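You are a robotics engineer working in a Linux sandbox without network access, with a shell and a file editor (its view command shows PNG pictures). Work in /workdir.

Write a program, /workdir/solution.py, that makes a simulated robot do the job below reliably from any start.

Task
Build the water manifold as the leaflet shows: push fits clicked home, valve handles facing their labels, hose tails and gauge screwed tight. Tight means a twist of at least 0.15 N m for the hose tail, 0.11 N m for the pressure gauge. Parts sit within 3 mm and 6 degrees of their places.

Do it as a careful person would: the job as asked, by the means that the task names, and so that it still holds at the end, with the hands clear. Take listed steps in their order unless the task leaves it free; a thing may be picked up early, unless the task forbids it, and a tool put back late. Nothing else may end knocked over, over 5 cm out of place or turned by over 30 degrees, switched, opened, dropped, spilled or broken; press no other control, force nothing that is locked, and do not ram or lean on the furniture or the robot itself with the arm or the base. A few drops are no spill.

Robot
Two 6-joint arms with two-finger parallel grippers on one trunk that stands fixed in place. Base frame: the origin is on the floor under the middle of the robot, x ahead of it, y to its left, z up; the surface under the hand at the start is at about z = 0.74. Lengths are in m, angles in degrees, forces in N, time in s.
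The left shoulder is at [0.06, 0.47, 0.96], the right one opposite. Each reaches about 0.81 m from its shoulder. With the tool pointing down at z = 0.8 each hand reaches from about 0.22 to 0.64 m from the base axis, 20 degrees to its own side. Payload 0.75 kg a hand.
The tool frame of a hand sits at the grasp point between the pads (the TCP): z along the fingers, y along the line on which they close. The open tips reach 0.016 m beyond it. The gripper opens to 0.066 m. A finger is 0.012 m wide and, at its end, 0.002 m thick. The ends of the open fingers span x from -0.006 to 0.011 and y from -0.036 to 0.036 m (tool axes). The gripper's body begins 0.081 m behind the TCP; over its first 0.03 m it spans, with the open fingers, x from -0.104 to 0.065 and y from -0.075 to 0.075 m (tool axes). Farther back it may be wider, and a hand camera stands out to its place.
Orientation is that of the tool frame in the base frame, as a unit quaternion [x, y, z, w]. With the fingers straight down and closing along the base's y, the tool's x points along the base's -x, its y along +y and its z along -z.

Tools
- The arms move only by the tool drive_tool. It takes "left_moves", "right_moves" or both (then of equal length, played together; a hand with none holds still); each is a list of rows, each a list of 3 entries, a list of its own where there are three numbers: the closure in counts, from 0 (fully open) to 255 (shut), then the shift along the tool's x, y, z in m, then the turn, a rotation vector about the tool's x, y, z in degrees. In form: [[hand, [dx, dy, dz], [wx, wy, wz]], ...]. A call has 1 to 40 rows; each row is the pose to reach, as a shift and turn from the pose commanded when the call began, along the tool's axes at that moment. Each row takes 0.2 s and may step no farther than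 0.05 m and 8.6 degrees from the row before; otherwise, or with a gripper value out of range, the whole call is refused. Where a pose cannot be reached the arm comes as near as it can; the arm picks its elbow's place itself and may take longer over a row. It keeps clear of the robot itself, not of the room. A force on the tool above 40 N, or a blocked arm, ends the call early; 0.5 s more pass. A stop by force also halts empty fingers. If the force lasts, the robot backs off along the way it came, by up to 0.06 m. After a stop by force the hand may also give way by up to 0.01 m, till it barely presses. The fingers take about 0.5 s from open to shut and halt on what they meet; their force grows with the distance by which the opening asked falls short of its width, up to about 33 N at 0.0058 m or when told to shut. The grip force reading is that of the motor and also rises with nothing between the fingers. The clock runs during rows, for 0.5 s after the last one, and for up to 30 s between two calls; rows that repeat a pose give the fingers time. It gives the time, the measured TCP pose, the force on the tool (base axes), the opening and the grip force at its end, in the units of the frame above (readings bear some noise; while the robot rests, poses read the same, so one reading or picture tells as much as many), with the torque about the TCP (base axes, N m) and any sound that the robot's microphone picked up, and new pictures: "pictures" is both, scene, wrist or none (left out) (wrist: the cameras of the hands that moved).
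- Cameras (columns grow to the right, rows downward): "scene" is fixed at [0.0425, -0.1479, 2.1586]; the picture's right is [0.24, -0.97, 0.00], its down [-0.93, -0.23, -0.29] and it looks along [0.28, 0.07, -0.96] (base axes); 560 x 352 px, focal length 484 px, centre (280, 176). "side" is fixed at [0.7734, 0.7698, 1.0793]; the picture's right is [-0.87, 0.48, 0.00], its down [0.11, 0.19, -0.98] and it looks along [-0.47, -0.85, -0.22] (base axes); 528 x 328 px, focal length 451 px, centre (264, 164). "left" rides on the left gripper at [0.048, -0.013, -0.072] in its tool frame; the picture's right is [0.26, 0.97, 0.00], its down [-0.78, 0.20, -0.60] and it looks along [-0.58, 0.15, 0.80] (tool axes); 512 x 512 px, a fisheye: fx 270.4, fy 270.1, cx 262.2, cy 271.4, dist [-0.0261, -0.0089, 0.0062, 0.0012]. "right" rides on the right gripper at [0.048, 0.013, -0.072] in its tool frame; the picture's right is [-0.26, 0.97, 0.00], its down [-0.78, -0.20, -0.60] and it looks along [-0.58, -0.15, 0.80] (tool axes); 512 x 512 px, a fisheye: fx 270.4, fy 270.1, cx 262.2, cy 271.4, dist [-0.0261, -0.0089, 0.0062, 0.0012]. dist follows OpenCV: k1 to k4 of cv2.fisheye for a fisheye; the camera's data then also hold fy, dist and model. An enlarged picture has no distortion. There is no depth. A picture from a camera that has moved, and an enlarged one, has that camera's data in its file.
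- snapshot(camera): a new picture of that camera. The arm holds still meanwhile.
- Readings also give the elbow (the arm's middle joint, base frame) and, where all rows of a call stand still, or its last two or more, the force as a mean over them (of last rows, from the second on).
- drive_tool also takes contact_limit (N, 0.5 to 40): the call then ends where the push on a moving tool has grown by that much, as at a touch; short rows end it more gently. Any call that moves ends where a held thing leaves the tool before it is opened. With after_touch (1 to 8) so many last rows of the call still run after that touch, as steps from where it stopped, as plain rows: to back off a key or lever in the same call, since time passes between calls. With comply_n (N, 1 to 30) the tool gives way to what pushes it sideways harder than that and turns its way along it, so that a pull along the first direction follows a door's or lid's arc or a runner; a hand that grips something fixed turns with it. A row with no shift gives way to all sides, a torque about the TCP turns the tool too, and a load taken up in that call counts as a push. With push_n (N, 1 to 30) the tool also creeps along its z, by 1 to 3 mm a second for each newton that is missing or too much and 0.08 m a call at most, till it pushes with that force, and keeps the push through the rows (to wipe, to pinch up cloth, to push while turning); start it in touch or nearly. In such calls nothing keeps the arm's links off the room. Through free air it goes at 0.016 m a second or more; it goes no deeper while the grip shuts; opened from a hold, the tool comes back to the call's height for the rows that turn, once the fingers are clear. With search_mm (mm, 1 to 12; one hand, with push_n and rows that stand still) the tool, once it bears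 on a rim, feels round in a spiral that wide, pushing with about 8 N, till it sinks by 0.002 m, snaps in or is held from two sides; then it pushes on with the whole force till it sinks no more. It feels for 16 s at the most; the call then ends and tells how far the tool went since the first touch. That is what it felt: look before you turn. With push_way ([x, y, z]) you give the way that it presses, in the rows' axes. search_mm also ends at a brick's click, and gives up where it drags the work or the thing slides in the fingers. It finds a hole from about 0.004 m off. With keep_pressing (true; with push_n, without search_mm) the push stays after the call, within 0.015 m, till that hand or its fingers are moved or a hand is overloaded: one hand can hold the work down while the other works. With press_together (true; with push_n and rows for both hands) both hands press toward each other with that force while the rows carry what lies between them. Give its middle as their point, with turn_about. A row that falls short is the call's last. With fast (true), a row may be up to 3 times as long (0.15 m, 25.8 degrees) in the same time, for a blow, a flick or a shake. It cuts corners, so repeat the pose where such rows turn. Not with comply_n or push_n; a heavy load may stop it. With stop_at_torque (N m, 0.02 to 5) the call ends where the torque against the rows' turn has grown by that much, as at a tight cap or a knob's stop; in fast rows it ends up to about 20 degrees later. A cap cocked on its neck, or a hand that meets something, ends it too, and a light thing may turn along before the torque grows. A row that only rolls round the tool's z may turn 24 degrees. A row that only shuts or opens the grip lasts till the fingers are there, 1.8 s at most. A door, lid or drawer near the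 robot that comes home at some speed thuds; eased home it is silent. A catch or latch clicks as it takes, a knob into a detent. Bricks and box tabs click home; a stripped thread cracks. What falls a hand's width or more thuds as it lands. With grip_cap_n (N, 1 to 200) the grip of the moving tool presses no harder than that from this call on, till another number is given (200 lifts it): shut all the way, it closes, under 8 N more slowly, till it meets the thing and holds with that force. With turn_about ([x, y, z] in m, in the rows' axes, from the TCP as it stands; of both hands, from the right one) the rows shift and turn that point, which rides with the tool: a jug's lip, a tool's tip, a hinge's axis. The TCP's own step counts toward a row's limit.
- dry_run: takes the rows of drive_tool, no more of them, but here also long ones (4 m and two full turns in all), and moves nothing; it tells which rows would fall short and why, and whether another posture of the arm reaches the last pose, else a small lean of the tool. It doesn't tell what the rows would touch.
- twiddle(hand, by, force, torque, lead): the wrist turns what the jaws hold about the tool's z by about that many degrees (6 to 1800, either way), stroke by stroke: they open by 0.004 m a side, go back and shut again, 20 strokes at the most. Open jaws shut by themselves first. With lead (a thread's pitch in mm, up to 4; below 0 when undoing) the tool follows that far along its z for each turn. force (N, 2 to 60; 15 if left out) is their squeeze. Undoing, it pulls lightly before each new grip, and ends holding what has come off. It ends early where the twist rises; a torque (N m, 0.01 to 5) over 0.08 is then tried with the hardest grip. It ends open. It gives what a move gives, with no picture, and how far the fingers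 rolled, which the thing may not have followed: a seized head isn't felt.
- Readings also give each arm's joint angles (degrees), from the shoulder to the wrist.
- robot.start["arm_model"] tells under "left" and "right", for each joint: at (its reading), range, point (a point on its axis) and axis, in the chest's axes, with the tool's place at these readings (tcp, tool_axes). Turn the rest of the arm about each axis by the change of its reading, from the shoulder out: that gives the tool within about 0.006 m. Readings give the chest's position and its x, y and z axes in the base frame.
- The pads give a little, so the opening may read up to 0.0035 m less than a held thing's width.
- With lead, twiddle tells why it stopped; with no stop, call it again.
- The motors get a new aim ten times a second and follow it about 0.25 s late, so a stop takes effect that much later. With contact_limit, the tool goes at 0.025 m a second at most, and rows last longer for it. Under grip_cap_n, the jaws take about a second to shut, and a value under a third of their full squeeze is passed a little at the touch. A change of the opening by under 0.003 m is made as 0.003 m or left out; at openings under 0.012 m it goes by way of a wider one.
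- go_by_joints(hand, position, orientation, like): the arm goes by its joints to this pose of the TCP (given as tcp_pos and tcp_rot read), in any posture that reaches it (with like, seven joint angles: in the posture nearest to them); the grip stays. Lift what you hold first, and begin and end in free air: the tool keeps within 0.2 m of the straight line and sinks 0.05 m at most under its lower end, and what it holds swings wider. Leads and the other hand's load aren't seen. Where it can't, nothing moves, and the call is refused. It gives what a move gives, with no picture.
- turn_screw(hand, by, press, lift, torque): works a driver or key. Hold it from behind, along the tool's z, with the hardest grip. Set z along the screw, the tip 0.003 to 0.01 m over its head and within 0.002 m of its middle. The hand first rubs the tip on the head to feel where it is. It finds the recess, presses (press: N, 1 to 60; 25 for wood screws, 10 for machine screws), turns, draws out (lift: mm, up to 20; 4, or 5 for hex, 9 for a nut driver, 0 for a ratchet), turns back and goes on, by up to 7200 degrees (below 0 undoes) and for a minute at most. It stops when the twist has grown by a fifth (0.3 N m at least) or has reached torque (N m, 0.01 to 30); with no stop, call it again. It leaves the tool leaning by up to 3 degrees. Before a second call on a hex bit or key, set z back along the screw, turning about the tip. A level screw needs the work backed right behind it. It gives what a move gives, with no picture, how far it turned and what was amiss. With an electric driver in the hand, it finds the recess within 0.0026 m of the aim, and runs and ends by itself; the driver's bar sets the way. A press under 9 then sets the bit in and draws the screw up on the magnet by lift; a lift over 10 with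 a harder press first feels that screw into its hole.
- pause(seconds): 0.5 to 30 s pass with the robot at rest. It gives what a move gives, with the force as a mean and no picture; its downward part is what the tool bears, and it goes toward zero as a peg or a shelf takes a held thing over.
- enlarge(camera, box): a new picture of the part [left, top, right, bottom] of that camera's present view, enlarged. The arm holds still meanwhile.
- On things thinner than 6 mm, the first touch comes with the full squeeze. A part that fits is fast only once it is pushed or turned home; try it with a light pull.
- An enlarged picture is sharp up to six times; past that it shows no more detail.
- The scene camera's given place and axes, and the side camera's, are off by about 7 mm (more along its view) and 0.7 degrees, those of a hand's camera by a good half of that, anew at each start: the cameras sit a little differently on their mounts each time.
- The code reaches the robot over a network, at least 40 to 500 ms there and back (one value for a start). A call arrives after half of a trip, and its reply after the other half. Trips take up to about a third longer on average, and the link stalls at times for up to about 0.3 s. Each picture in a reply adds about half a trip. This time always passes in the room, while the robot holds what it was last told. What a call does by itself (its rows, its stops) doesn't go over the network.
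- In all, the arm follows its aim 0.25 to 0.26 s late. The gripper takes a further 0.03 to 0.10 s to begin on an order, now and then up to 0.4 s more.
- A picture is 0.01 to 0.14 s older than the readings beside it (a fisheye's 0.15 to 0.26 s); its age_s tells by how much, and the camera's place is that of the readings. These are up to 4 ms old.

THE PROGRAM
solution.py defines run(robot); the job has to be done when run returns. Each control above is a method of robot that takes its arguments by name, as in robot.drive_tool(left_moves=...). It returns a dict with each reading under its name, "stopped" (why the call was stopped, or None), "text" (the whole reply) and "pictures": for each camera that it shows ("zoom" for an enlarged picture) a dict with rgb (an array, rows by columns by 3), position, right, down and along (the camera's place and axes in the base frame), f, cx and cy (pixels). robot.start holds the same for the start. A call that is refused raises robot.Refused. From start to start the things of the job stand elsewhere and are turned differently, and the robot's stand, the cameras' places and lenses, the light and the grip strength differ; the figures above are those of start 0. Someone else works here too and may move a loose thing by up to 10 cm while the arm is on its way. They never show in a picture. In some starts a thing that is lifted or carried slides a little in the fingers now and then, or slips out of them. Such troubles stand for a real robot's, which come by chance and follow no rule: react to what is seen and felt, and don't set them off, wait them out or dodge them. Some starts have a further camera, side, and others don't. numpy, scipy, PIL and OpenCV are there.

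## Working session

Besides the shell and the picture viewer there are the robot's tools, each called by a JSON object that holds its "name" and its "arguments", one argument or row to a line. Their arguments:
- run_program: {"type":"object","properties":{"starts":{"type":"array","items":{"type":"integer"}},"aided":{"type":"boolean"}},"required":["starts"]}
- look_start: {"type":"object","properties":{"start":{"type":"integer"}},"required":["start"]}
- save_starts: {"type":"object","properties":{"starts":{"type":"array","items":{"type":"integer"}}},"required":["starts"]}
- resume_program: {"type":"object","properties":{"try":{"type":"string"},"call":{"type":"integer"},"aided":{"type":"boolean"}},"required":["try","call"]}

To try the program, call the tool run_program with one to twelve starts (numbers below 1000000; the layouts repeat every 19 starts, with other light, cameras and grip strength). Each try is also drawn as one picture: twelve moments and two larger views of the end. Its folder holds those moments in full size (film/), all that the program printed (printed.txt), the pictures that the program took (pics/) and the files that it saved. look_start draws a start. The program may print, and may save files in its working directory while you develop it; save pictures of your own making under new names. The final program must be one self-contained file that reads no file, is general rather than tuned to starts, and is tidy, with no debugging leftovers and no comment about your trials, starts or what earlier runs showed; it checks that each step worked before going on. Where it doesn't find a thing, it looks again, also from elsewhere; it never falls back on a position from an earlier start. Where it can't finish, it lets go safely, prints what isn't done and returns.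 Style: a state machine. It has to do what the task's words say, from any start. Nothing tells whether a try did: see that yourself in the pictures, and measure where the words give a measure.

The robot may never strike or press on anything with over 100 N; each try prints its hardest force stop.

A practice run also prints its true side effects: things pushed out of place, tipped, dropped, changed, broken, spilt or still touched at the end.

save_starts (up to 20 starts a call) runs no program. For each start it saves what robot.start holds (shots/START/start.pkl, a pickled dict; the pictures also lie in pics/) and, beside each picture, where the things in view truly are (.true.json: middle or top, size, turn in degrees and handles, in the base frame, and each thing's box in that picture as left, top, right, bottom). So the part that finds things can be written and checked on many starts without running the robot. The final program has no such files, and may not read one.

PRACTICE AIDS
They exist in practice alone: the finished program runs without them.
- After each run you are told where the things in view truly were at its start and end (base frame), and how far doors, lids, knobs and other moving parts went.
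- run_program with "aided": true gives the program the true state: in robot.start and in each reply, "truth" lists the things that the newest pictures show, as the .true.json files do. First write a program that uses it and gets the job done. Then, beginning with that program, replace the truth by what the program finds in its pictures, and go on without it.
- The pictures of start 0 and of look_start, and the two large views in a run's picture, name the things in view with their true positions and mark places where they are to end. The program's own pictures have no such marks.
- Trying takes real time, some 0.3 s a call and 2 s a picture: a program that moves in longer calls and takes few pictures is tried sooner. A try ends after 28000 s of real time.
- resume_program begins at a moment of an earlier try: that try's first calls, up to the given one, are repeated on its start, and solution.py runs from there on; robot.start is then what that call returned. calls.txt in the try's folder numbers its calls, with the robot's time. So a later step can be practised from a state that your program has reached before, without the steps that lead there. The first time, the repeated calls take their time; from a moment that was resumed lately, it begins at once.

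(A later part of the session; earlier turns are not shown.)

```bash
cd /workdir && cat src/70_hands.py dev/log.py dev/x5.py dev/truth.py dev/t18.py dev/lg.sh dev/pick.py
```

```text
# ------------------------------------------------------------------------ looking and handling
PARKED = np.array([5.0, -28, 112, 0, 95, 0])


class Hands:
    """Moves the arms among the parts, and looks through their cameras."""

    def __init__(self, robot, arms, plan):
        self.robot, self.arms, self.plan = robot, arms, plan
        self.held = self.in_hand = self.width = None

    def find_mount(self, arm):
        """Where the hand camera really sits, from where it sees the open finger tips.

        The brighter of two pictures, pixel by pixel, leaves little but the fingers dark."""
        picture = dict(arm.grip(WIDEST, 200, hold=1, pictures='wrist')['pictures'][arm.side])
        if self.robot.start[arm.side + '_opening'] > WIDEST - MM and arm.side in self.robot.start['pictures']:
            picture['rgb'] = np.maximum(picture['rgb'], self.robot.start['pictures'][arm.side]['rgb'])
        view = View(picture)
        stated = inv(view.stated) @ forward(arm.side, arm.q)
        tips = finger_solids(WIDEST, FINGER[:2], 0)
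        starts = [search([view], tips, shift(z=k * 0.006) @ stated, spread(3, 0.1, inv(stated))) for k in range(-2, 3)]
        fits = [refine([view], tips, stated, spread(4, 0.3, inv(stated)), start=start) for start in starts]
        arm.mount = max(fits, key=lambda fit: fit.share).T

    def fixed(self):
        """The solids of the board, with the bodies of the parts that are fast on it."""
        return BOARD + [part.solids[0].moved(part.T) for part in self.plan.parts if part.state == 'fast']

    def scenery(self, arm, *spared):
        """What the hand camera may see besides the fixed solids, as bodies for the fits."""
        seen = inv(arm.camera())
        bodies = [(finger_solids(arm.opening), arm.mount), (TABLE, seen)]
        for part in self.plan.parts:
            if part not in spared:
                T = arm.mount @ self.in_hand if part is self.held else seen @ part.T
                bodies.append((part.solids[part.state == 'fast':], T))
        return bodies

    def look(self, arm):
        """Takes a picture once the arm is at rest, and corrects the arm's calibration by the board in it."""
        if arm.side not in arm.reply.get('pictures', {}):
            arm.send([arm.command] * 2, pictures='wrist')
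        view = View(arm.reply['pictures'][arm.side])
        doubt = 2 * arm.board_doubt() + spread(1.5, 0.5, arm.tool())
        at_hand = adjoint(inv(arm.tool())) @ doubt @ adjoint(inv(arm.tool())).T
        unsure = np.trace(at_hand[:3, :3]) > (4.5 * MM) ** 2
        for method in (refine, align)[int(unsure):]:
            fit = method([view], self.fixed(), inv(arm.camera()), doubt, self.scenery(arm))
            if fit.share > 0.55 and fit.count > 60:
                arm.calibrate(fit)
                break
        return view

    def close_up(self, arm, view, points, margin):
        """An enlarged picture of some points on the board, with a margin around them."""
        seen = apply(inv(arm.camera()), np.reshape(points, (-1, 3)))
        uv, reach = view.project(seen), view.f * margin / norm(seen, axis=1)[:, None]
        low, high = (uv - reach).min(0), (uv + reach).max(0)
        half = np.clip((high - low).max() / 2, 45, 150)
        corner = np.clip((low + high) / 2 - half, 0, view.size - 2 * half)
        box = np.r_[corner, corner + 2 * half].round().astype(int).tolist()
        return View(self.robot.enlarge(camera=arm.side, box=box)['pictures']['zoom'])

    def travel(self, arm, q):
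        load = [part_spheres(self.held.kind, self.in_hand)] if self.held else []
        for stop in self.plan.path(arm, q, load):
            arm.go(stop)

    def fit(self, arm, views, part, T, doubt, method=align):
        """Fits a part that is expected at T on the board; gives its pose there and the fit."""
        seen = inv(arm.camera())
        others = BOARD + [p.solids[0].moved(p.T) for p in self.plan.parts if p.state == 'fast' and p is not part]
        fit = method(views, part.solids, seen @ T, doubt, self.scenery(arm, part) + [(others, seen)])
        return arm.camera() @ fit.T, fit

    def locate(self, arm, part):
        """Corrects a resting part's pose by a close look."""
        view = self.look(arm)
        close = self.close_up(arm, view, part.middle, part.kind.size + 0.012)
        doubt = spread([4, 4, 1.5], [3, 3, 8], inv(part.T) @ shift(*part.middle))
        T, fit = self.fit(arm, [close], part, part.T, doubt)
        log('locate', part.kind.name, round(fit.share, 2), show(inv(shift(*part.middle)) @ T @ inv(part.T) @ shift(*part.middle)))
        if fit.share < part.kind.sure:
            raise Trouble(f'the {part.kind.name} is not where it was seen')
        part.T = tidy(part.kind, T)

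    def reach(self, arm, tool):
        """Moves the open fingers in around a part."""
        arm.line(tool @ shift(z=-0.03))
        arm.line(tool, pace=0.012)
        miss = arm.settle(np.zeros(3), tool[:3, 3], 1.2 * MM, 2)
        log('   reach miss', (miss * 1000).round(1), arm.bias.round(2))

    def clasp(self, arm, part, tool, width):
        """Shuts the fingers on a part."""
        arm.grip(0, part.kind.squeeze, hold=1)
        if not -0.007 < arm.opening - width < 0.003:
            raise Trouble(f'the fingers did not close on the {part.kind.name}')
        self.held, self.in_hand, self.width = part, inv(tool) @ part.T, width
        if part.kind is WASHER:
            across, squash = self.in_hand[1, :3] * [1, 1, 0], 1 - (arm.opening + 0.5 * MM) / width
            part.solids = [WASHER.solids[0].moved(pose(np.eye(3) - squash * np.outer(across, across), (0, 0, 0)))]

    def pick(self, arm, part, place, fitting):
        """Takes a part with a grip that suits the place it is bound for, and lifts it."""
        near = None
        for _ in range(4):
            grip = self.plan.grip(arm, part, place, fitting, near)
            if grip is None:
                raise Trouble(f'no grip on the {part.kind.name}')
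            tool, q, width, opening = grip
            if near is not None and np.abs(q - near).max() < 20:
                break
            self.travel(arm, arm.joints(backed_off(tool), q[4] < 0))
            arm.grip(opening, 200, hold=1, pictures='wrist')
            self.locate(arm, part)
            near = q
        if abs(arm.opening - opening) > 2 * MM:
            arm.grip(opening)
        self.reach(arm, tool)
        self.clasp(arm, part, tool, width)
        log('pick', part.kind.name, arm.side, 'width', width, arm.opening, arm.reply[arm.side + '_finger_force'])
        part.state = 'held'
        arm.line(lifted(arm.tool()), pace=0.015, hold=2, pictures='wrist')
        self.see_held(arm, self.look(arm), 3, 6)

    def see_held(self, arm, view, mm, degrees):
        """Measures how the held part sits between the fingers."""
        part, T = self.held, arm.tool() @ self.in_hand
        close = self.close_up(arm, view, apply(T, part.kind.corners), 0.006)
        doubt = spread([mm, 0.5, mm], [1, degrees, 1], inv(self.in_hand))
        if not part.kind.is_round:
            doubt += spread(0, [0, 0, degrees])
        T, fit = self.fit(arm, [close], part, T, doubt)
        log('held', part.kind.name, round(fit.share, 2), round(fit.count), show(inv(arm.tool()) @ T @ inv(self.in_hand)))
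        if fit.share < part.kind.sure:
            raise Trouble(f'the {part.kind.name} is not seen in the hand')
        self.in_hand = inv(arm.tool()) @ T

    def carry(self, arm, place, height, fitting=False):
        """Brings the held part over a place; gives the tool's pose there and how wide to open."""
        way = self.plan.placing(arm, self.held, self.in_hand, self.width, place, fitting)
        if way is None:
            raise Trouble(f'the {self.held.kind.name} cannot be held at its place')
        tool, q, opening = way
        self.travel(arm, arm.joints(lifted(tool), q[4] < 0))
        arm.line(shift(z=height) @ tool, hold=2, pictures='wrist')
        return tool, opening

    def let_go(self, arm, opening, state):
        """Opens the fingers and backs away along them."""
        part = self.held
        part.T, part.state, part.solids, self.held = arm.tool() @ self.in_hand, state, part.kind.solids, None
        arm.grip(opening, 200, hold=1)
        arm.line(backed_off(arm.tool()), pace=0.014, hold=2, pictures='wrist')

    def set_down(self, arm, place):
        tool, opening = self.carry(arm, place, 0.015)
        self.see_held(arm, self.look(arm), 1.5, 3)
        part = self.held
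        T = upright_to(tool @ self.in_hand, place)
        tool = T @ inv(self.in_hand)
        arm.line(shift(z=-0.3 * MM) @ tool, pace=0.005)
        log('set down', (arm.settle(self.in_hand[:3, 3], T[:3, 3] - [0, 0, 0.3 * MM], MM, 2) * 1000).round(1), arm.force.round(1))
        self.let_go(arm, opening, 'loose')
        part.T = place
        self.locate(arm, part)

    def seen_shift(self, arm, view, point):
        """How far from its nominal place this arm now finds a point of the manifold."""
        close = self.close_up(arm, view, point - [0, 0, 0.012], 0.03)
        doubt = arm.board_doubt() + spread(0.7, 0.1, shift(*point))
        fit = refine([view, close], self.fixed(), inv(arm.camera()), doubt, self.scenery(arm), reaches=(6, 3))
        log('   shift', round(fit.share, 2), round(fit.count), ((apply(arm.camera() @ fit.T, point) - point) * 1000).round(1))
        return shift(*(apply(arm.camera() @ fit.T, point) - point) * (fit.share > 0.4))

    def offer(self, arm, goal, height):
        """Lines the held part up over the mouth of its place, which lies so high over the goal.

        Gives the part's pose at the goal, as this arm finds it, and how wide to open there."""
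        tool, opening = self.carry(arm, goal, height + 0.008, True)
        view = self.look(arm)
        self.see_held(arm, view, 1.5, 3)
        place = upright_to(tool @ self.in_hand, self.seen_shift(arm, view, goal[:3, 3] + [0, 0, height]) @ goal)
        arm.line(shift(z=height + 0.003) @ place @ inv(self.in_hand), pace=0.004)
        arm.settle(self.in_hand[:3, 3], place[:3, 3] + [0, 0, height + 0.002], 0.8 * MM, 2)
        return place, opening

    def height(self, arm, place):
        return (arm.tool() @ self.in_hand)[2, 3] - place[2, 3]

    def bearing_down(self, arm, place, force):
        """The wrench about the TCP of a push down the axis of a place."""
        return np.r_[0, 0, -force, np.cross(place[:3, 3] - arm.tool()[:3, 3], [0, 0, -force])]

    def push(self, arm, place, force, aside=(0, 0)):
        """Pushes the held part a step down toward its place, with about that force."""
        tool = shift(*aside, self.height(arm, place) - 0.003) @ place @ inv(self.in_hand)
        arm.follow([arm.joints(tool)], hold=1, wrench=self.bearing_down(arm, place, force))
        state(arm, self, place, f'push {force}')

    def ease(self, arm):
        """Takes the push off, and leaves the hand where it is."""
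        arm.way *= 0.3
        arm.follow([arm.q], wrench=np.zeros(6))

    def take_standing(self, part, angle):
        """Puts open fingers around a part on the manifold, to turn it by the angle or a part of it.

        Gives the arm, the tool's pose, the width, the opening and the angle of one stroke."""
        stroke = self.plan.stroke(part, angle)
        if stroke is None:
            raise Trouble(f'no grip to turn the {part.kind.name}')
        arm, tool, q, width, opening, angle = stroke
        self.make_room(arm)
        self.travel(arm, arm.joints(backed_off(tool), q[4] < 0))
        arm.grip(opening, 200, hold=1, pictures='wrist')
        moved = self.seen_shift(arm, self.look(arm), part.middle)
        self.reach(arm, moved @ tool)
        log('  stroke', arm.side, 'lean', angle_between(tool[:3, 2], [0, 0, -1]).round(), 'w', width, 'a', angle, q.round())
        return arm, moved @ part.T, moved @ tool, width, opening, angle

    def make_room(self, arm):
        for other in self.arms:
            if other is not arm and np.abs(other.q - PARKED).max() > 5:
                self.travel(other, PARKED)

    @staticmethod
    def swing(arm, axis, tool, start, end, **options):
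        """Turns the tool about an upright axis from one angle to another; gives the angle reached."""
        angles = np.linspace(start, end, int(abs(end - start) / 6.5) + 2)[1:]
        arm.follow(arm.joints(axis @ rz(angles) @ inv(axis) @ tool), **options)
        middle = (start + end) / 2
        return middle + wrap(heading((arm.tool() @ inv(tool))[:3, 0]) - middle)
import sys,pickle,time
sys.path.insert(0,'/workdir/dev')
LOG=open('log.txt','w'); CLOCK=[0.0]; CALLS=[]; SAID=[]
def log(*a): print(f'{CLOCK[0]:6.1f}',*a,file=LOG,flush=True)
def show(T):
    d=untwist(T); return f'{(d[:3]*1000).round(1)} {deg(d[3:]).round(1)}'
np.set_printoptions(suppress=True,linewidth=200,precision=3)
_take=Arm.take
def take(arm,reply):
    r=_take(arm,reply); CLOCK[0]=reply.get('t',CLOCK[0])
    if reply.get('stopped'): log('STOP',reply['stopped'])
    for line in reply.get('text','').splitlines():
        if line.startswith('heard') or not line.startswith(('t:','left_','right_','chest','truth','stopped')) and line.strip() and 'joints allow' not in line: log('  TEXT',line[:200])
    CALLS.append((CLOCK[0],arm.side,getattr(arm,'command',None),arm.q,arm.force,arm.torque,arm.way.copy(),arm.bias.copy(),arm.opening))
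    return r
Arm.take=take
def state(arm,H,goal,t):
    T=arm.tool()@H.in_hand; log('   ',t,show(inv(shift(*goal[:3,3]))@T@inv(goal)@shift(*goal[:3,3])),'F',arm.force.round(1),'T',arm.torque.round(2))
FITS=[]
_fit=Hands.fit
def fit_(H,arm,views,part,T,doubt,method=align):
    T2,f=_fit(H,arm,views,part,T,doubt,method)
    if f.share<0.55:
        import truth
        seen=inv(arm.camera()); o=H.scenery(arm,part)+[(BOARD,seen)]
        FITS.append(truth.label(truth.draw(views[-1],[(part.solids,seen@T,(255,0,0)),(part.solids,f.T,(0,255,0))],o,gamma=0.6),f'{CLOCK[0]:.0f} {part.kind.name} {f.share:.2f}'))
    return T2,f
Hands.fit=fit_
_path=Planner.path
def path_(plan,arm,goal,load=()):
    try: return _path(plan,arm,goal,load)
    except Trouble:
        pickle.dump(dict(parts=[(p.kind.name,p.T,p.state) for p in plan.parts],leaflet=[(b.frame,b.half) for b in plan.leaflet],arm=(arm.side,arm.q,arm.board,arm.offsets,arm.opening),goal=goal,load=load),open(f'path{CLOCK[0]:.0f}.pkl','wb')); raise
Planner.path=path_
def wrap_up():
    import truth
    pickle.dump(CALLS,open('calls.pkl','wb'))
    if FITS: truth.sheet(FITS[:20],4,'fits.png',0.7)
def setup(robot):
    import truth,t18
    arms=[Arm(robot,s,shift(0.49,0,0.74)) for s in('left','right')]
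    for a in arms: a.go(PARKED)
    rep=robot.snapshot(camera='scene'); view=View(rep['pictures']['scene']); seen=find_board(view); B=level_board(view,seen)
    big=stitched_view(robot,'scene',view,seen)
    plan=Planner(arms); H=Hands(robot,arms,plan); plan.leaflet=[Block(shift(0.19,0,0)@ry(28)@shift(0.01,0,0.15),[0.01,0.34,0.15])]
    tr=robot.start['truth']; TB=truth.true_board(tr); own={k.name:k for k in KINDS}
    tr=rep['truth']
    for x in tr:
        if x['name'] in truth.NAMES:
            k=own[truth.NAMES[x['name']].name]; hs=t18.hyps(x,TB)
            sc=[refine([big],k.solids,seen@T,spread(1,2,shift(*k.middle)),[(BOARD,seen),(TABLE,seen)],pitch=3) for T in hs]
            plan.parts.append(Part(k,tidy(k,hs[int(np.argmax([f.share for f in sc]))])))
    for a,s in zip(arms,(1,-1)):
        a.board=B
        H.travel(a,a.joints(shift(-0.12,s*0.2,0.16)@tool_turn(-s*20,15),False)); H.find_mount(a); H.look(a)
        for T in (shift(-0.03,s*0.1,0.17)@tool_turn(-s*10,45),shift(-0.05,s*0.2,0.15)@tool_turn(-s*70,25)):
            q=a.joints(T,False)
            if np.isfinite(joint_cost(q)): H.travel(a,q); H.look(a)
        log(a.side,a.offsets.round(2),(a.board-TB)[:3,3]*1000)
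        H.travel(a,PARKED)
    G={key:(own[k.name],T) for key,(k,T) in t18.goals().items()}
    return arms,plan,H,G,TB

def tell(reply,TB,part,what=''):
    import truth
    for x in reply.get('truth',[]):
        if x['name']=='manifold pipe' or (x['name'] in truth.NAMES and norm(apply(inv(TB),x['centre'])-part.middle)<0.06):
            what+=f" | {x['name'].split()[-1]} {(apply(inv(TB),x['centre'])*1000).round()} y{x['yaw']} t{x.get('tilt')}"
    log('  truth',what)
def see_standing(H,arm,part,goal):
    view=H.look(arm); moved=H.seen_shift(arm,view,part.middle); close=H.close_up(arm,view,part.middle,part.kind.size+0.006)
    T,f=H.fit(arm,[close],part,moved@upright_to(part.T,shift(*goal[:2,3],part.T[2,3])),spread([0.7,0.7,2.5],[0.7,0.7,5]))
    T=inv(moved)@T; log('  standing',round(f.share,2),(T-goal)[:3,3]*1000,heading(T[:3,0]).round(1))
    part.T=upright_to(T,shift(*goal[:2,3],T[2,3]))
def insert(H,arm,goal,TB):
    part=H.held; k=part.kind; height=k.seat-0.0045*(k is WASHER)
    place,opening=H.offer(arm,goal,height); state(arm,H,place,'offered'); arm.heard=''
    fit=k.family in('riser','valve','adaptor')
    arm.line(shift(z=max(height-0.007,0) if k is not GAUGE else height-0.003)@place@inv(H.in_hand),pace=0.003); state(arm,H,place,'lowered')
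    for F in (6,12,18,24,30,34,38) if fit else () if k is WASHER else (2,4,6):
        H.push(arm,place,F)
        if 'snap' in arm.heard: break
    H.ease(arm); state(arm,H,place,'eased')
    H.let_go(arm,opening,'laid'); tell(arm.reply,TB,part); see_standing(H,arm,part,goal)
    if 'snap' in arm.heard: part.state='fast'; part.T=upright_to(part.T,goal)
    elif fit: log('NO SNAP')
    if k is WASHER:
        tool=place@inv(H.in_hand); top=shift(*place[:2,3],place[2,3]-0.0045+k.length)
        tool=top@pose(tool[:3,:3],(0,0,0))@shift(-0.004,0,-0.016)
        arm.grip(0.017); arm.line(shift(z=0.012)@tool); H.in_hand=inv(tool)@top; arm.settle(np.zeros(3),tool[:3,3]+[0,0,0.008],MM,2)
        arm.line(shift(z=0.002)@tool,pace=0.003)
        for F in (3,8,14,20): H.push(arm,top,F)
        arm.line(shift(z=0.01)@tool); arm.line(backed_off(shift(z=0.01)@tool),hold=2,pictures='wrist'); tell(arm.reply,TB,part); see_standing(H,arm,part,goal)
def turn_valve(H,part,TB,goal,test=False):
    for n in range(4):
        ang=-wrap(heading(part.T[:3,0]))
        if abs(ang)<2.5: break
        arm,T,tool,width,opening,a=H.take_standing(part,ang); T0=part.T; part.T=T
        H.clasp(arm,part,tool,width); part.T=T0; state(arm,H,T,'gripped')
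        got=H.swing(arm,T,tool,0,a,wrench=H.bearing_down(arm,T,2)); state(arm,H,T@rz(a),f'turned {a:.0f} {got:.0f}')
        if test and abs(a)>40:
            test=False; s=np.sign(a)
            for lim in (0.15,0.2,0.25,0.3,0.4):
                H.ease(arm); t0=arm.torque[2]; g0=got
                got=H.swing(arm,T,tool,got,a-s*30,wrench=H.bearing_down(arm,T,2),stop_at_torque=lim); log('   LIMIT',lim,bool(arm.reply['stopped']),round(got-g0),t0.round(2),arm.torque[2].round(2))
                got=H.swing(arm,T,tool,got,a,wrench=H.bearing_down(arm,T,2))
        H.ease(arm); H.let_go(arm,opening,'fast'); part.T=upright_to(part.T,goal); tell(arm.reply,TB,part); see_standing(H,arm,part,goal); part.T=upright_to(part.T,goal)
def screw(H,part,TB,limit,goal):
    arm,T,tool,width,opening,a=H.take_standing(part,-1080); total=0; stops=0; T0=part.T
    while total<2000 and stops<2:
        part.T=T; H.clasp(arm,part,tool,width); t0=arm.torque[2]
        got=H.swing(arm,T,tool,0,a,wrench=H.bearing_down(arm,T,3),stop_at_torque=limit); D=inv(T)@arm.tool()@inv(tool)@T
        total-=got; stops+=bool(arm.reply['stopped'])
        msg=f'total {total:.0f} got {got:.0f} d{(D[:3,3]*1000).round(1)} tz {t0:.2f} {arm.torque[2]:.2f} F {arm.force.round()} op {arm.opening}'
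        H.held=None; arm.grip(opening,200)
        d=shift(z=got/360*0.0014); T=d@T; tool=d@tool; T0=d@T0
        H.swing(arm,T,tool,got,0,hold=1,pictures='wrist'); tell(arm.reply,TB,part,msg)
    part.T=T0; arm.line(backed_off(arm.tool()),pace=0.014,hold=2,pictures='wrist'); see_standing(H,arm,part,goal)
def run(robot):
    import traceback,truth
    t0=time.process_time(); arms,plan,H,G,TB=setup(robot); done={}
    try:
      for n,key in enumerate([(0,0),(1,0),(2,0),(3,0),(0,1),(1,1),(2,1),(0,2),(1,2),(2,2),(2,3),(1,3),(0,3)]):
        k,goal=G[key]; c=[p for p in plan.parts if p.kind is k and p.state=='loose']
        if not c or (key[1] and (key[0],key[1]-1-(k is TAIL)) not in done): continue
        p=min(c,key=lambda p:norm(p.middle-goal[:3,3]))
        arm=None
        try:
            for leg in range(3):
                cost,arm,place=plan.route(p,goal); log('==',k.name,round(cost,1),arm and arm.side,place is goal)
                if arm is None: break
                H.make_room(arm); H.pick(arm,p,place,place is goal)
                if place is goal:
                    insert(H,arm,goal,TB); done[key]=p
                    if k.family=='valve': turn_valve(H,p,TB,goal,True)
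                    if k is WASHER: p.blocks=lambda:[]
                    if k in(TAIL,GAUGE): screw(H,p,TB,0.15,goal)
                    break
                H.set_down(arm,place)
        except Trouble as e:
            log('TROUBLE',e); p.state='lost'
            for arm in arms:
                if np.abs(arm.q-PARKED).max()>5:
                    H.held=None; arm.grip(0.06,200); arm.line(backed_off(arm.tool())); H.travel(arm,PARKED)
      for a in arms: H.travel(a,PARKED)
    except Exception: log(traceback.format_exc())
    log('cpu',time.process_time()-t0); wrap_up()
from sol import *
import json,glob,pickle
np.set_printoptions(suppress=True,linewidth=200,precision=2)
NAMES={'short riser pipe':RISERS[0],'medium riser pipe':RISERS[1],'long riser pipe':RISERS[2],'red valve':VALVES[0],'blue valve':VALVES[1],'yellow valve':VALVES[2],'gauge adaptor':ADAPTOR,'strainer washer':WASHER,'hose tail':TAIL,'pressure gauge':GAUGE}
def things(s): return json.load(open(glob.glob(f'/workdir/shots/{s%19}/pics/*scene*.true.json')[0]))['things']
def true_board(t):
    c=[x for x in t if x['name']=='manifold pipe'][0]['centre']; return shift(c[0],c[1],0.74)
def true_mid(k): return k.middle-[0.008*(not k.is_round),0,0]
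def guesses(x,B,azs=None):
    k=NAMES[x['name']]; out=[]
    if azs is None: azs=np.arange(0,360,15) if x['tilt']>5 else [0]
    for az in azs:
        for roll in ((0,) if k.is_round else (116,-116,90,-90,70,-70,150,-150,0) if x['tilt']>20 else np.arange(0,360,20)):
            R=rz(az)@ry(x['tilt'])@rz(roll); out.append(inv(B)@shift(*(x['centre']-apply(R,true_mid(k))))@R)
    return out
def draw(view,items,others=(),scale=1,gamma=0.7,im=None):
    if im is None: im=cv2.resize((255*(view.rgb/255.)**gamma).astype(np.uint8),None,fx=scale,fy=scale,interpolation=cv2.INTER_CUBIC)
    for solids,T,col in items:
        e=Edges(view,solids,T,others)
        for p in view.project(apply(T,e.points)): cv2.circle(im,(int((p[0]*scale-.5)*16),int((p[1]*scale-.5)*16)),12,col,-1,cv2.LINE_AA,4)
    return im
def sheet(ims,cols,path='/workdir/pics/a.png',scale=1):
    h=max(i.shape[0] for i in ims); w=max(i.shape[1] for i in ims)
    ims=[np.pad(i,((0,h-i.shape[0]),(0,w-i.shape[1]),(0,0))) for i in ims]
    while len(ims)%cols: ims.append(ims[0]*0)
    m=np.vstack([np.hstack(ims[i:i+cols]) for i in range(0,len(ims),cols)])
    if scale!=1: m=cv2.resize(m,None,fx=scale,fy=scale,interpolation=cv2.INTER_AREA)
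    cv2.imwrite(path,m[...,::-1])
def label(im,t):
    cv2.putText(im,t,(4,16),0,0.5,(0,0,0),3); cv2.putText(im,t,(4,16),0,0.5,(255,255,0),1); return im
from truth import *
import time,sys
def hyps(x,B):
    k=NAMES[x['name']]; out=[]
    for az in ((x['yaw']+90,x['yaw']-90) if x['tilt']>5 else [0]):
        for roll in ((0,) if k.is_round else (116,-116) if x['tilt']>20 else np.arange(0,360,20)):
            R=rz(az)@ry(x['tilt'])@rz(roll); out.append(inv(B)@shift(*(x['centre']-apply(R,true_mid(k))))@R)
    return out
def goals():
    G={}
    for i,y in enumerate(SOCKET_Y):
        T=shift(SOCKET_X*MM,y*MM,SOCKET_TOP*MM); st=[RISERS[i],VALVES[i],WASHER,TAIL] if i<3 else [ADAPTOR,GAUGE]
        for n,k in enumerate(st):
            T=T@shift(z=-k.seat); G[i,n]=(k,T@shift(z=0.0045*(k is WASHER))); T=T@shift(z=k.length)
    return G
class R: pass
def fake(s):
    r=R(); r.start=pickle.load(open(f'/workdir/shots/{s}/start.pkl','rb')); return r
if __name__=='__main__':
  G=goals(); order=[(0,0),(1,0),(2,0),(3,0),(0,1),(1,1),(2,1),(0,2),(1,2),(2,2),(2,3),(1,3),(0,3),(3,1)]
  for s in map(int,sys.argv[1:]):
    tr=things(s); B=true_board(tr); arms=[Arm(fake(s),side,B) for side in('left','right')]
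    t=time.time(); plan=Planner(arms); plan.leaflet=[Block(shift(0.19,0,0)@ry(28)@shift(0.01,0,0.15),[0.01,0.34,0.15])]
    rng=np.random.default_rng(s)
    for x in tr:
        if x['name'] in NAMES: h=hyps(x,B); plan.parts.append(Part(NAMES[x['name']],h[rng.integers(len(h))]))
    print('start',s,B[:2,3],len(plan.parts),round(time.time()-t,1))
    for key in order:
        k,goal=G[key]; c=[p for p in plan.parts if p.kind is k and p.state=='loose']
        if not c: continue
        p=min(c,key=lambda p:norm(p.middle-goal[:3,3])); line=f'{k.name:16}{(p.middle*1000).round()} '
        for leg in range(4):
            t=time.time(); cost,arm,place=plan.route(p,goal)
            if arm is None: line+=' NONE'; break
            g=plan.grip(arm,p,place,place is goal)
            if g is None: line+=" NOGRIP"; break
            ih=inv(g[0])@p.T; pl=plan.placing(arm,p,ih,g[2],place,place is goal)
            line+=f' | {arm.side[0]} c{cost:.1f} lean{angle_between(ih[:3,2],[0,0,-1]):.0f} {"goal" if place is goal else "up" if place[2,2]>.9 else "lie"}{"" if pl else "!"} {time.time()-t:.1f}s'
            p.T=place
            if place is goal: break
        if arm and g and pl and k.family in('valve','tail','gauge'):
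            p.T=pl[0]@ih; p.state='laid'
            for n in range(4):
                ang=-wrap(heading(p.T[:3,0])) if k.family=='valve' else -1080
                if abs(ang)<2: break
                st=plan.stroke(p,ang)
                if st is None: line+=' NOSTROKE'; break
                line+=f' [{ang:.0f}: {st[0].side[0]} lean{angle_between(st[1][:3,2],[0,0,-1]):.0f} w{st[3]*1000:.0f} {st[5]:.0f}]'; p.T=p.T@rz(st[5])
                if k.is_round: break
        p.T=goal; p.state='fast'; print(line)
#!/bin/bash
# lg.sh run from to [pattern]: a run's log between two times
awk -v a=$2 -v b=$3 '$1>=a && $1<=b' /workdir/runs/$1/log.txt | grep -v "joints allow" | grep -E "${4:-.}" | sed -E 's/\| pipe \[[^]]*46.\] y-90.0 t0//; s/ +/ /g; s/\[ /[/g; s/\. / /g; s/\.\]/]/g' | cut -c1-${5:-170}
"""pick.py run cols scale name... : a sheet of some of a run's pictures"""
import sys,cv2,numpy as np,glob
run=sys.argv[1]; cols=int(sys.argv[2]); sc=float(sys.argv[3]); ims=[]
for n in sys.argv[4:]:
    f=glob.glob(f'/workdir/runs/{run}/pics/{int(n):03d}_*.png')[0] if n.isdigit() else f'/workdir/runs/{run}/{n}'
    im=cv2.imread(f); im=(255*(im/255.)**0.6).astype(np.uint8); cv2.putText(im,n,(4,22),0,0.8,(0,255,255),2); ims.append(im)
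h=max(i.shape[0] for i in ims); w=max(i.shape[1] for i in ims)
ims=[np.pad(i,((0,h-i.shape[0]),(0,w-i.shape[1]),(0,0))) for i in ims]
while len(ims)%cols: ims.append(ims[0]*0)
cv2.imwrite('/workdir/pics/a.png',cv2.resize(np.vstack([np.hstack(ims[i:i+cols]) for i in range(0,len(ims),cols)]),None,fx=sc,fy=sc,interpolation=cv2.INTER_AREA))
```

```bash
cd /workdir && ls runs | tail -12; for s in 2 3 5 9; do echo "== $s"; ls runs/019_start$s; grep -E "TROUBLE|STOP|REFUSED|NO SNAP|pop|thud|Traceback|Error" runs/019_start$s/log.txt | cut -c1-200 | head -30; done
```

```text
016_start3
017_start2
018_start2
018_start3
018_start4
018_start5
018_start8
019_start2
019_start3
019_start5
019_start6
019_start9
== 2
calls.pkl
calls.txt
film
film.png
fits.png
log.txt
pics
printed.txt
solution.py
  41.8 REFUSED 3 left [ 16.  49.  59.  -2.  76. -34.] [ 65.  42.  70. -84.  93. 106.] it found no way there; nothing moved
 109.8 REFUSED 3 right [ 57.  51.  57.  -4.  77. -28.] [ 65.  38.  74. -86.  88. 113.] it found no way there; nothing moved
 213.1 STOP stopped in row 3 (left hand): the torque grew by the amount asked; the commanded pose is now the measured one
 229.0   TEXT heard: pop
 374.1 TROUBLE no grip on the yellow valve
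 422.0 TROUBLE the strainer washer cannot be held at its place
 438.1 TROUBLE the strainer washer cannot be held at its place
 615.4 STOP stopped in row 8 (left hand): the torque grew by the amount asked; the commanded pose is now the measured one
 693.7 STOP stopped in row 4 (left hand): the torque grew by the amount asked; the commanded pose is now the measured one
 702.2   TEXT heard: pop, thud, thud
 768.7 TROUBLE the fingers did not close on the hose tail
== 3
calls.pkl
calls.txt
film
film.png
fits.png
log.txt
pics
printed.txt
solution.py
  52.9 REFUSED 3 left [   0.   37.   82. -161.  -64.   -0.] [ 50.  29. 102. -98.  88. 134.] it found no way there; nothing moved
  52.9 REFUSED 2 left [   0.   37.   82. -161.  -64.   -0.] [  25.   33.   92. -129.   12.   67.] it found no way there; nothing moved
  95.4 REFUSED 3 left [ -11.   41.   83.   44.   84. -128.] [ 44.   3.  91. -33.  53.  55.] it found no way there; nothing moved
 171.5 REFUSED 3 right [ 54.  36.  86. -14.  67. -48.] [ 60.  46.  71. -89.  56. 117.] it found no way there; nothing moved
 216.4 STOP stopped (left hand): the held thing left the tool; the commanded pose is now the measured one
 216.4   TEXT heard: thud
 216.4 TROUBLE the left arm did not get where it was sent
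 234.2 STOP stopped in row 1 (left hand): the force on the tool passed its limit at 42 N (the readings are from after the stop); the commanded pose is now the measured one
 234.2 TROUBLE the fingers did not close on the blue valve
 253.7 TROUBLE the yellow valve is not seen in the hand
== 5
calls.pkl
calls.txt
film
film.png
fits.png
log.txt
path474.pkl
pics
printed.txt
solution.py
  43.1 TROUBLE the red riser is not where it was seen
 237.6 STOP stopped in row 3 (left hand): the torque grew by the amount asked; the commanded pose is now the measured one
 322.8 REFUSED 3 left [  19.  -12.  100. -153.  -12.    4.] [ 67.  57.  52. -84.  86. 112.] it found no way there; nothing moved
 322.8 REFUSED 2 left [  19.  -12.  100. -153.  -12.    4.] [  43.   23.   76. -119.   37.   58.] it found no way there; nothing moved
 466.3 TROUBLE the strainer washer cannot be held at its place
 473.8 TROUBLE no free path for the left arm
 480.9 TROUBLE the hose tail is not where it was seen
== 9
calls.pkl
calls.txt
film
film.png
log.txt
path362.pkl
path366.pkl
pics
printed.txt
solution.py
  58.8 NO SNAP
 185.4 NO SNAP
 301.5 STOP stopped in row 3 (left hand): the torque grew by the amount asked; the commanded pose is now the measured one
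 340.9 REFUSED 3 right [67. 29. 59. -1. 63. 52.] [  60.   51.   85. -139.   76.  150.] it found no way there; nothing moved
 343.1 REFUSED 2 right [ 64.  40.  73. -70.  70. 101.] [  60.   51.   85. -139.   76.  150.] it found no way there; nothing moved
 344.6 REFUSED 1 right [  62.   46.   79. -104.   73.  125.] [  60.   51.   85. -139.   76.  150.] it found no way there; nothing moved
 362.5 TROUBLE no free path for the right arm
 365.6 Traceback (most recent call last):
Traceback (most recent call last):
```

```bash
cd /workdir && python - <<'E'
import pickle
s=pickle.load(open('shots/0/start.pkl','rb'))
print(s.keys()); print(s['text'][:1500])
E
cat shots/0/pics/*scene*.true.json | head -c 3500
```

```text
dict_keys(['stopped', 'text', 't', 'left_tcp_pos', 'left_tcp_rot', 'left_ft_force', 'left_ft_torque', 'left_opening', 'left_finger_force', 'left_joint angles', 'left_elbow', 'right_tcp_pos', 'right_tcp_rot', 'right_ft_force', 'right_ft_torque', 'right_opening', 'right_finger_force', 'right_joint angles', 'right_elbow', 'chest position', 'chest axes', 'pictures', 'arm_model'])
t: 0.0
left_tcp_pos: [0.3879, 0.1526, 0.9747]
left_tcp_rot: [0.002, 1.0, 0.005, -0.006]
left_ft_force: [-0.9, -0.4, 0.1]
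left_ft_torque: [-0.01, -0.02, 0.01]
left_opening: 0.066
left_finger_force: 0.1
left_joint angles: [44.0, 20.9, 0.0, 77.6, 0.1, 82.5, 43.8]
left_elbow: [0.1769, 0.357, 1.219]
right_tcp_pos: [0.3752, -0.1813, 1.0082]
right_tcp_rot: [-0.002, 1.0, -0.005, -0.005]
right_ft_force: [0.3, -0.4, 0.6]
right_ft_torque: [-0.02, -0.01, -0.01]
right_opening: 0.066
right_finger_force: 0.0
right_joint angles: [42.5, 14.3, 0.0, 81.0, 0.0, 85.6, 42.2]
right_elbow: [0.1571, -0.3809, 1.236]
chest position: [0.0, -0.0001, 0.9599]
chest axes: [[1.0, 0.0, 0.0], [0.0, 1.0, 0.0], [0.0, 0.0, 1.0]]
{"time_s": 0.0, "things": [{"name": "strainer washer", "centre": [0.349, -0.437, 0.761], "size": [0.024, 0.024, 0.018], "yaw": 147.0, "tilt": 0, "foot_top_z": [0.752, 0.77], "box": [396, 237, 404, 246]}, {"name": "strainer washer", "centre": [0.567, -0.247, 0.761], "size": [0.024, 0.024, 0.018], "yaw": 163.0, "tilt": 0, "foot_top_z": [0.752, 0.77], "box": [347, 154, 355, 162]}, {"name": "strainer washer", "centre": [0.363, -0.345, 0.761], "size": [0.024, 0.024, 0.018], "yaw": -136.0, "tilt": 0, "foot_top_z": [0.752, 0.77]}, {"name": "short riser pipe", "centre": [0.345, 0.218, 0.765], "size": [0.025, 0.025, 0.055], "yaw": -24.0, "tilt": 90, "foot_top_z": [0.748, 0.781], "box": [176, 182, 195, 199]}, {"name": "red valve", "centre": [0.58, 0.034, 0.768], "size": [0.039, 0.055, 0.063], "yaw": -67.0, "tilt": 90, "foot_top_z": [0.74, 0.797], "box": [255, 122, 273, 144]}, {"name": "hose tail", "centre": [0.413, 0.263, 0.767], "size": [0.036, 0.036, 0.047], "yaw": 23.0, "tilt": 111, "foot_top_z": [0.737, 0.798], "box": [168, 161, 185, 175]}, {"name": "medium riser pipe", "centre": [0.291, 0.173, 0.764], "size": [0.025, 0.025, 0.072], "yaw": -38.0, "tilt": 89, "foot_top_z": [0.749, 0.78], "box": [184, 200, 205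, 223]}, {"name": "blue valve", "centre": [0.395, 0.35, 0.768], "size": [0.039, 0.055, 0.063], "yaw": -115.0, "tilt": 90, "foot_top_z": [0.74, 0.797], "box": [137, 158, 160, 177]}, {"name": "hose tail", "centre": [0.326, 0.021, 0.767], "size": [0.036, 0.036, 0.047], "yaw": -51.0, "tilt": 111, "foot_top_z": [0.739, 0.796], "box": [237, 204, 255, 218]}, {"name": "long riser pipe", "centre": [0.591, 0.174, 0.764], "size": [0.025, 0.025, 0.09], "yaw": -74.0, "tilt": 90, "foot_top_z": [0.749, 0.78], "box": [217, 106, 226, 136]}, {"name": "yellow valve", "centre": [0.358, 0.105, 0.768], "size": [0.039, 0.055, 0.063], "yaw": -17.0, "tilt": 90, "foot_top_z": [0.74, 0.797], "box": [209, 185, 234, 206]}, {"name": "hose tail", "centre": [0.31, -0.339, 0.767], "size": [0.036, 0.036, 0.047], "yaw": 97.0, "tilt": 111, "foot_top_z": [0.738, 0.796], "box": [357, 240, 374, 256]}, {"name": "gauge adaptor", "centre": [0.37, -0.223, 0.769], "size": [0.034, 0.034, 0.044], "yaw": 29.0, "tilt": 90, "foot_top_z": [0.746, 0.792], "box": [322, 210, 339, 223]}, {"name": "pressure gauge", "centre": [0.642, -0.31, 0.758], "size": [0.042, 0.042, 0.036], "yaw": 144.0, "tilt": 0, "foot_top_z": [0.74, 0.776], "box": [368, 133, 383, 148]}, {"name": "manifold pipe", "centre": [0.465, -0.04, 0.786], "size": [0.38, 0.11, 0.068], "yaw": -90.0, "tilt": 0, "foot_top_z": [0.752, 0.82], "box": [213, 144, 332, 205]}, {"name": "manifold work board", "centre": [0.445, -0.04, 0.752], "size": [0.8, 0.33, 0.024], "yaw": -90.0, "tilt": 0, "foot_top_z": [0.74, 0.764], "box": [135, 105, 414, 262]}]}
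```

View /workdir/runs/019_start2/film.png

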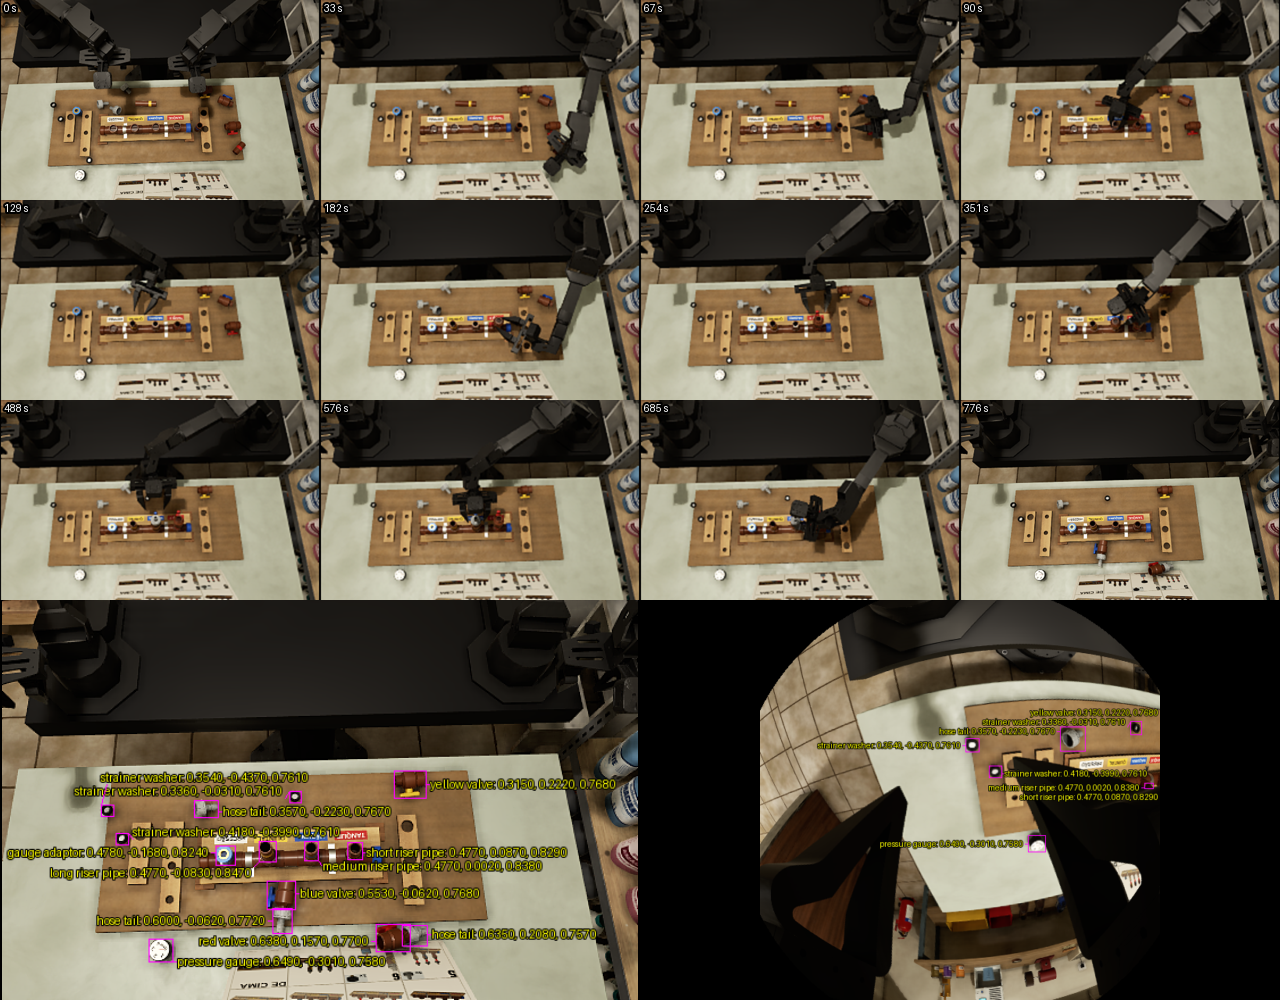

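```bash
cd /workdir && dev/lg.sh 019_start9 40 62 . 150; echo; dev/lg.sh 019_start9 165 190 . 150; echo; dev/lg.sh 019_start3 205 256 . 150
```

```text
 43.9 held red riser 0.77 216 [0.1 -0.3 -0.9] [0.1 -0.8 0.2]
 43.9 shift 0.74 1278 [-0.5 -0.2 0.1]
 46.9 offered [0.2 -0.5 19.4] [-0.4 0.1 0.2] F [0.8 -2.1 -3.1] T [0.02 -0.03 0.11]
 48.1 lowered [0.4 0.6 14.1] [-0.3 -0.4 0.1] F [1.4 -1.3 1.4] T [-0.06 -0.08 -0.01]
 49.0 push 6 [-0.2 0.3 9.2] [-0.3 0.4 0.4] F [-0.1 1.8 2.4] T [0.03 -0.15 0.02]
 50.0 push 12 [-0.4 0.4 4.4] [-0.7 0.1 0.3] F [3.9 -1.5 2.5] T [-0 -0.21 0.06]
 51.0 push 18 [-1 0.7 0.3] [0.4 0.4 0.1] F [-5.3 4 10.8] T [0.19 -0.06 0.04]
 52.0 push 24 [-0.2 0.4 -0.1] [0.6 0.1 -0.2] F [-6.2 5.2 20.2] T [0.29 -0.01 0.05]
 53.0 push 30 [-0.1 0.2 -0.1] [0.6 0.2 0 ] F [-8.8 7.4 25.2] T [0.4 -0.31 0.06]
 53.9 push 34 [0.2 0 -0.3] [0.5 -0.1 -0.2] F [-5.5 4.7 30.7] T [0.36 -0.29 0.07]
 54.9 push 38 [0.2 -0.1 -0.4] [0.5 -0.1 -0.2] F [-7.9 4.2 34.3] T [0.32 -0.27 0.13]
 55.9 eased [0.3 -0.1 -0 ] [0.6 -0.1 -0.3] F [-0.8 -0.5 1 ] T [-0.01 0.08 -0.05]
 58.8 truth | pipe [12 127 89] y-150.0 t180 
 58.8 shift 0.67 1156 [-0.7 -0.6 0.5]
 58.8 standing 0.78 [0.41 -0.18 -1.24] 13.1
 58.8 NO SNAP
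 58.8 == blue riser 3.5 left True

 170.8 held red valve 0.9 234 [3.3 0.1 4.9] [0.7 1.4 0.2]
 170.8 shift 0.88 1211 [-0.1 0.5 -0.4]
 173.2 offered [-0.1 -0.5 20.9] [0 -0.1 -0.1] F [-5.7 0.7 1.1] T [0.08 -0.07 0.04]
 174.6 lowered [1.7 -0.5 9.6] [-0 -0.3 -0.2] F [-5.9 -0.4 1.7] T [-0 -0 0.06]
 175.6 push 6 [0.7 1.3 4.1] [0.5 -0.4 -0.1] F [4 -0.3 -1.1] T [-0.05 0.06 -0.02]
 176.6 push 12 [-0.1 0.3 0.2] [0.4 -0.6 -0.2] F [-5.8 0.7 5 ] T [-0.03 0.05 0.08]
 177.6 push 18 [0 0.3 0 ] [0.4 -0.4 -0.2] F [-5.8 0.9 11.2] T [-0.17 0.16 0.07]
 178.5 push 24 [0.3 0.4 -0.2] [0.2 -0.3 -0.3] F [-6.8 2.1 17.8] T [-0.18 0.25 -0.02]
 179.5 push 30 [0.6 0.5 -0.3] [0.2 -0.4 -0.2] F [-3.8 1.9 23.2] T [-0.27 0.23 -0.12]
 180.5 push 34 [0.5 0.5 -0.4] [0.1 -0.5 -0.2] F [-1.7 2.3 27.6] T [-0.19 0.33 -0.26]
 181.4 push 38 [0.6 0.5 -0.5] [0.2 -0.4 -0.2] F [-2.8 2.5 30.5] T [-0.23 0.3 -0.22]
 182.4 eased [0.6 0.3 -0.1] [0.2 -0.2 -0.1] F [-4.3 0.5 1.1] T [0.02 0.01 -0.01]
 185.4 truth | pipe [12 128 89] y-150.0 t180 | valve [13 120 130] y9.0 t0 
 185.4 shift 0.74 567 [0.7 1.4 0.1]
 185.4 standing 0.88 [-0.63 -0.34 -0.08] 98.4
 185.4 NO SNAP

 207.3 reach miss [-0.1 -0.1 -0.7] [0.1 0.18 -0.02 -0.01 -0.01 0.04]
 209.2 pick red valve left width 0.039 0.0367 32.6
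 211.0 held red valve 0.79 296 [0.1 0.1 0.2] [-0.7 -0.1 0.1]
 216.4 STOP stopped (left hand): the held thing left the tool; the commanded pose is now the measured one
 216.4 TEXT heard: thud
 216.4 TROUBLE the left arm did not get where it was sent
 222.3 == blue valve 5.9 left True
 227.4 locate blue valve 0.73 [-13.1 5.8 -0.2] [2.3 3.2 0.4]
 233.1 reach miss [-6.6 4.4 -8.5] [-0.77 0.84 0.28 0.05 -0.16 -0.03]
 234.2 STOP stopped in row 1 (left hand): the force on the tool passed its limit at 42 N (the readings are from after the stop); the commanded pose is
 234.2 TEXT stops so far: 1, the hardest at 42 N
 234.2 TROUBLE the fingers did not close on the blue valve
 235.6 TEXT stops so far: 1, the hardest at 42 N
 237.1 TEXT stops so far: 1, the hardest at 42 N
 239.3 TEXT stops so far: 1, the hardest at 42 N
 239.3 == yellow valve 5.8 left True
 243.5 TEXT stops so far: 1, the hardest at 42 N
 244.9 TEXT stops so far: 1, the hardest at 42 N
 244.9 locate yellow valve 0.73 [0.5 0.2 -2.4] [-9.2 2.7 0.7]
 247.0 TEXT stops so far: 1, the hardest at 42 N
 248.4 TEXT stops so far: 1, the hardest at 42 N
 249.9 TEXT stops so far: 1, the hardest at 42 N
 249.9 reach miss [-0.4 -0.7 0.5] [-0.08 0.28 -0.18 0.02 0.27 0.05]
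 251.8 TEXT stops so far: 1, the hardest at 42 N
 251.8 pick yellow valve left width 0.039 0.0379 32.9
 253.7 TEXT stops so far: 1, the hardest at 42 N
 253.7 held yellow valve 0.31 281 [1.4 -2.1 2.2] [-12 -2.1 1.5]
 253.7 TROUBLE the yellow valve is not seen in the hand
 255.7 TEXT stops so far: 1, the hardest at 42 N
```

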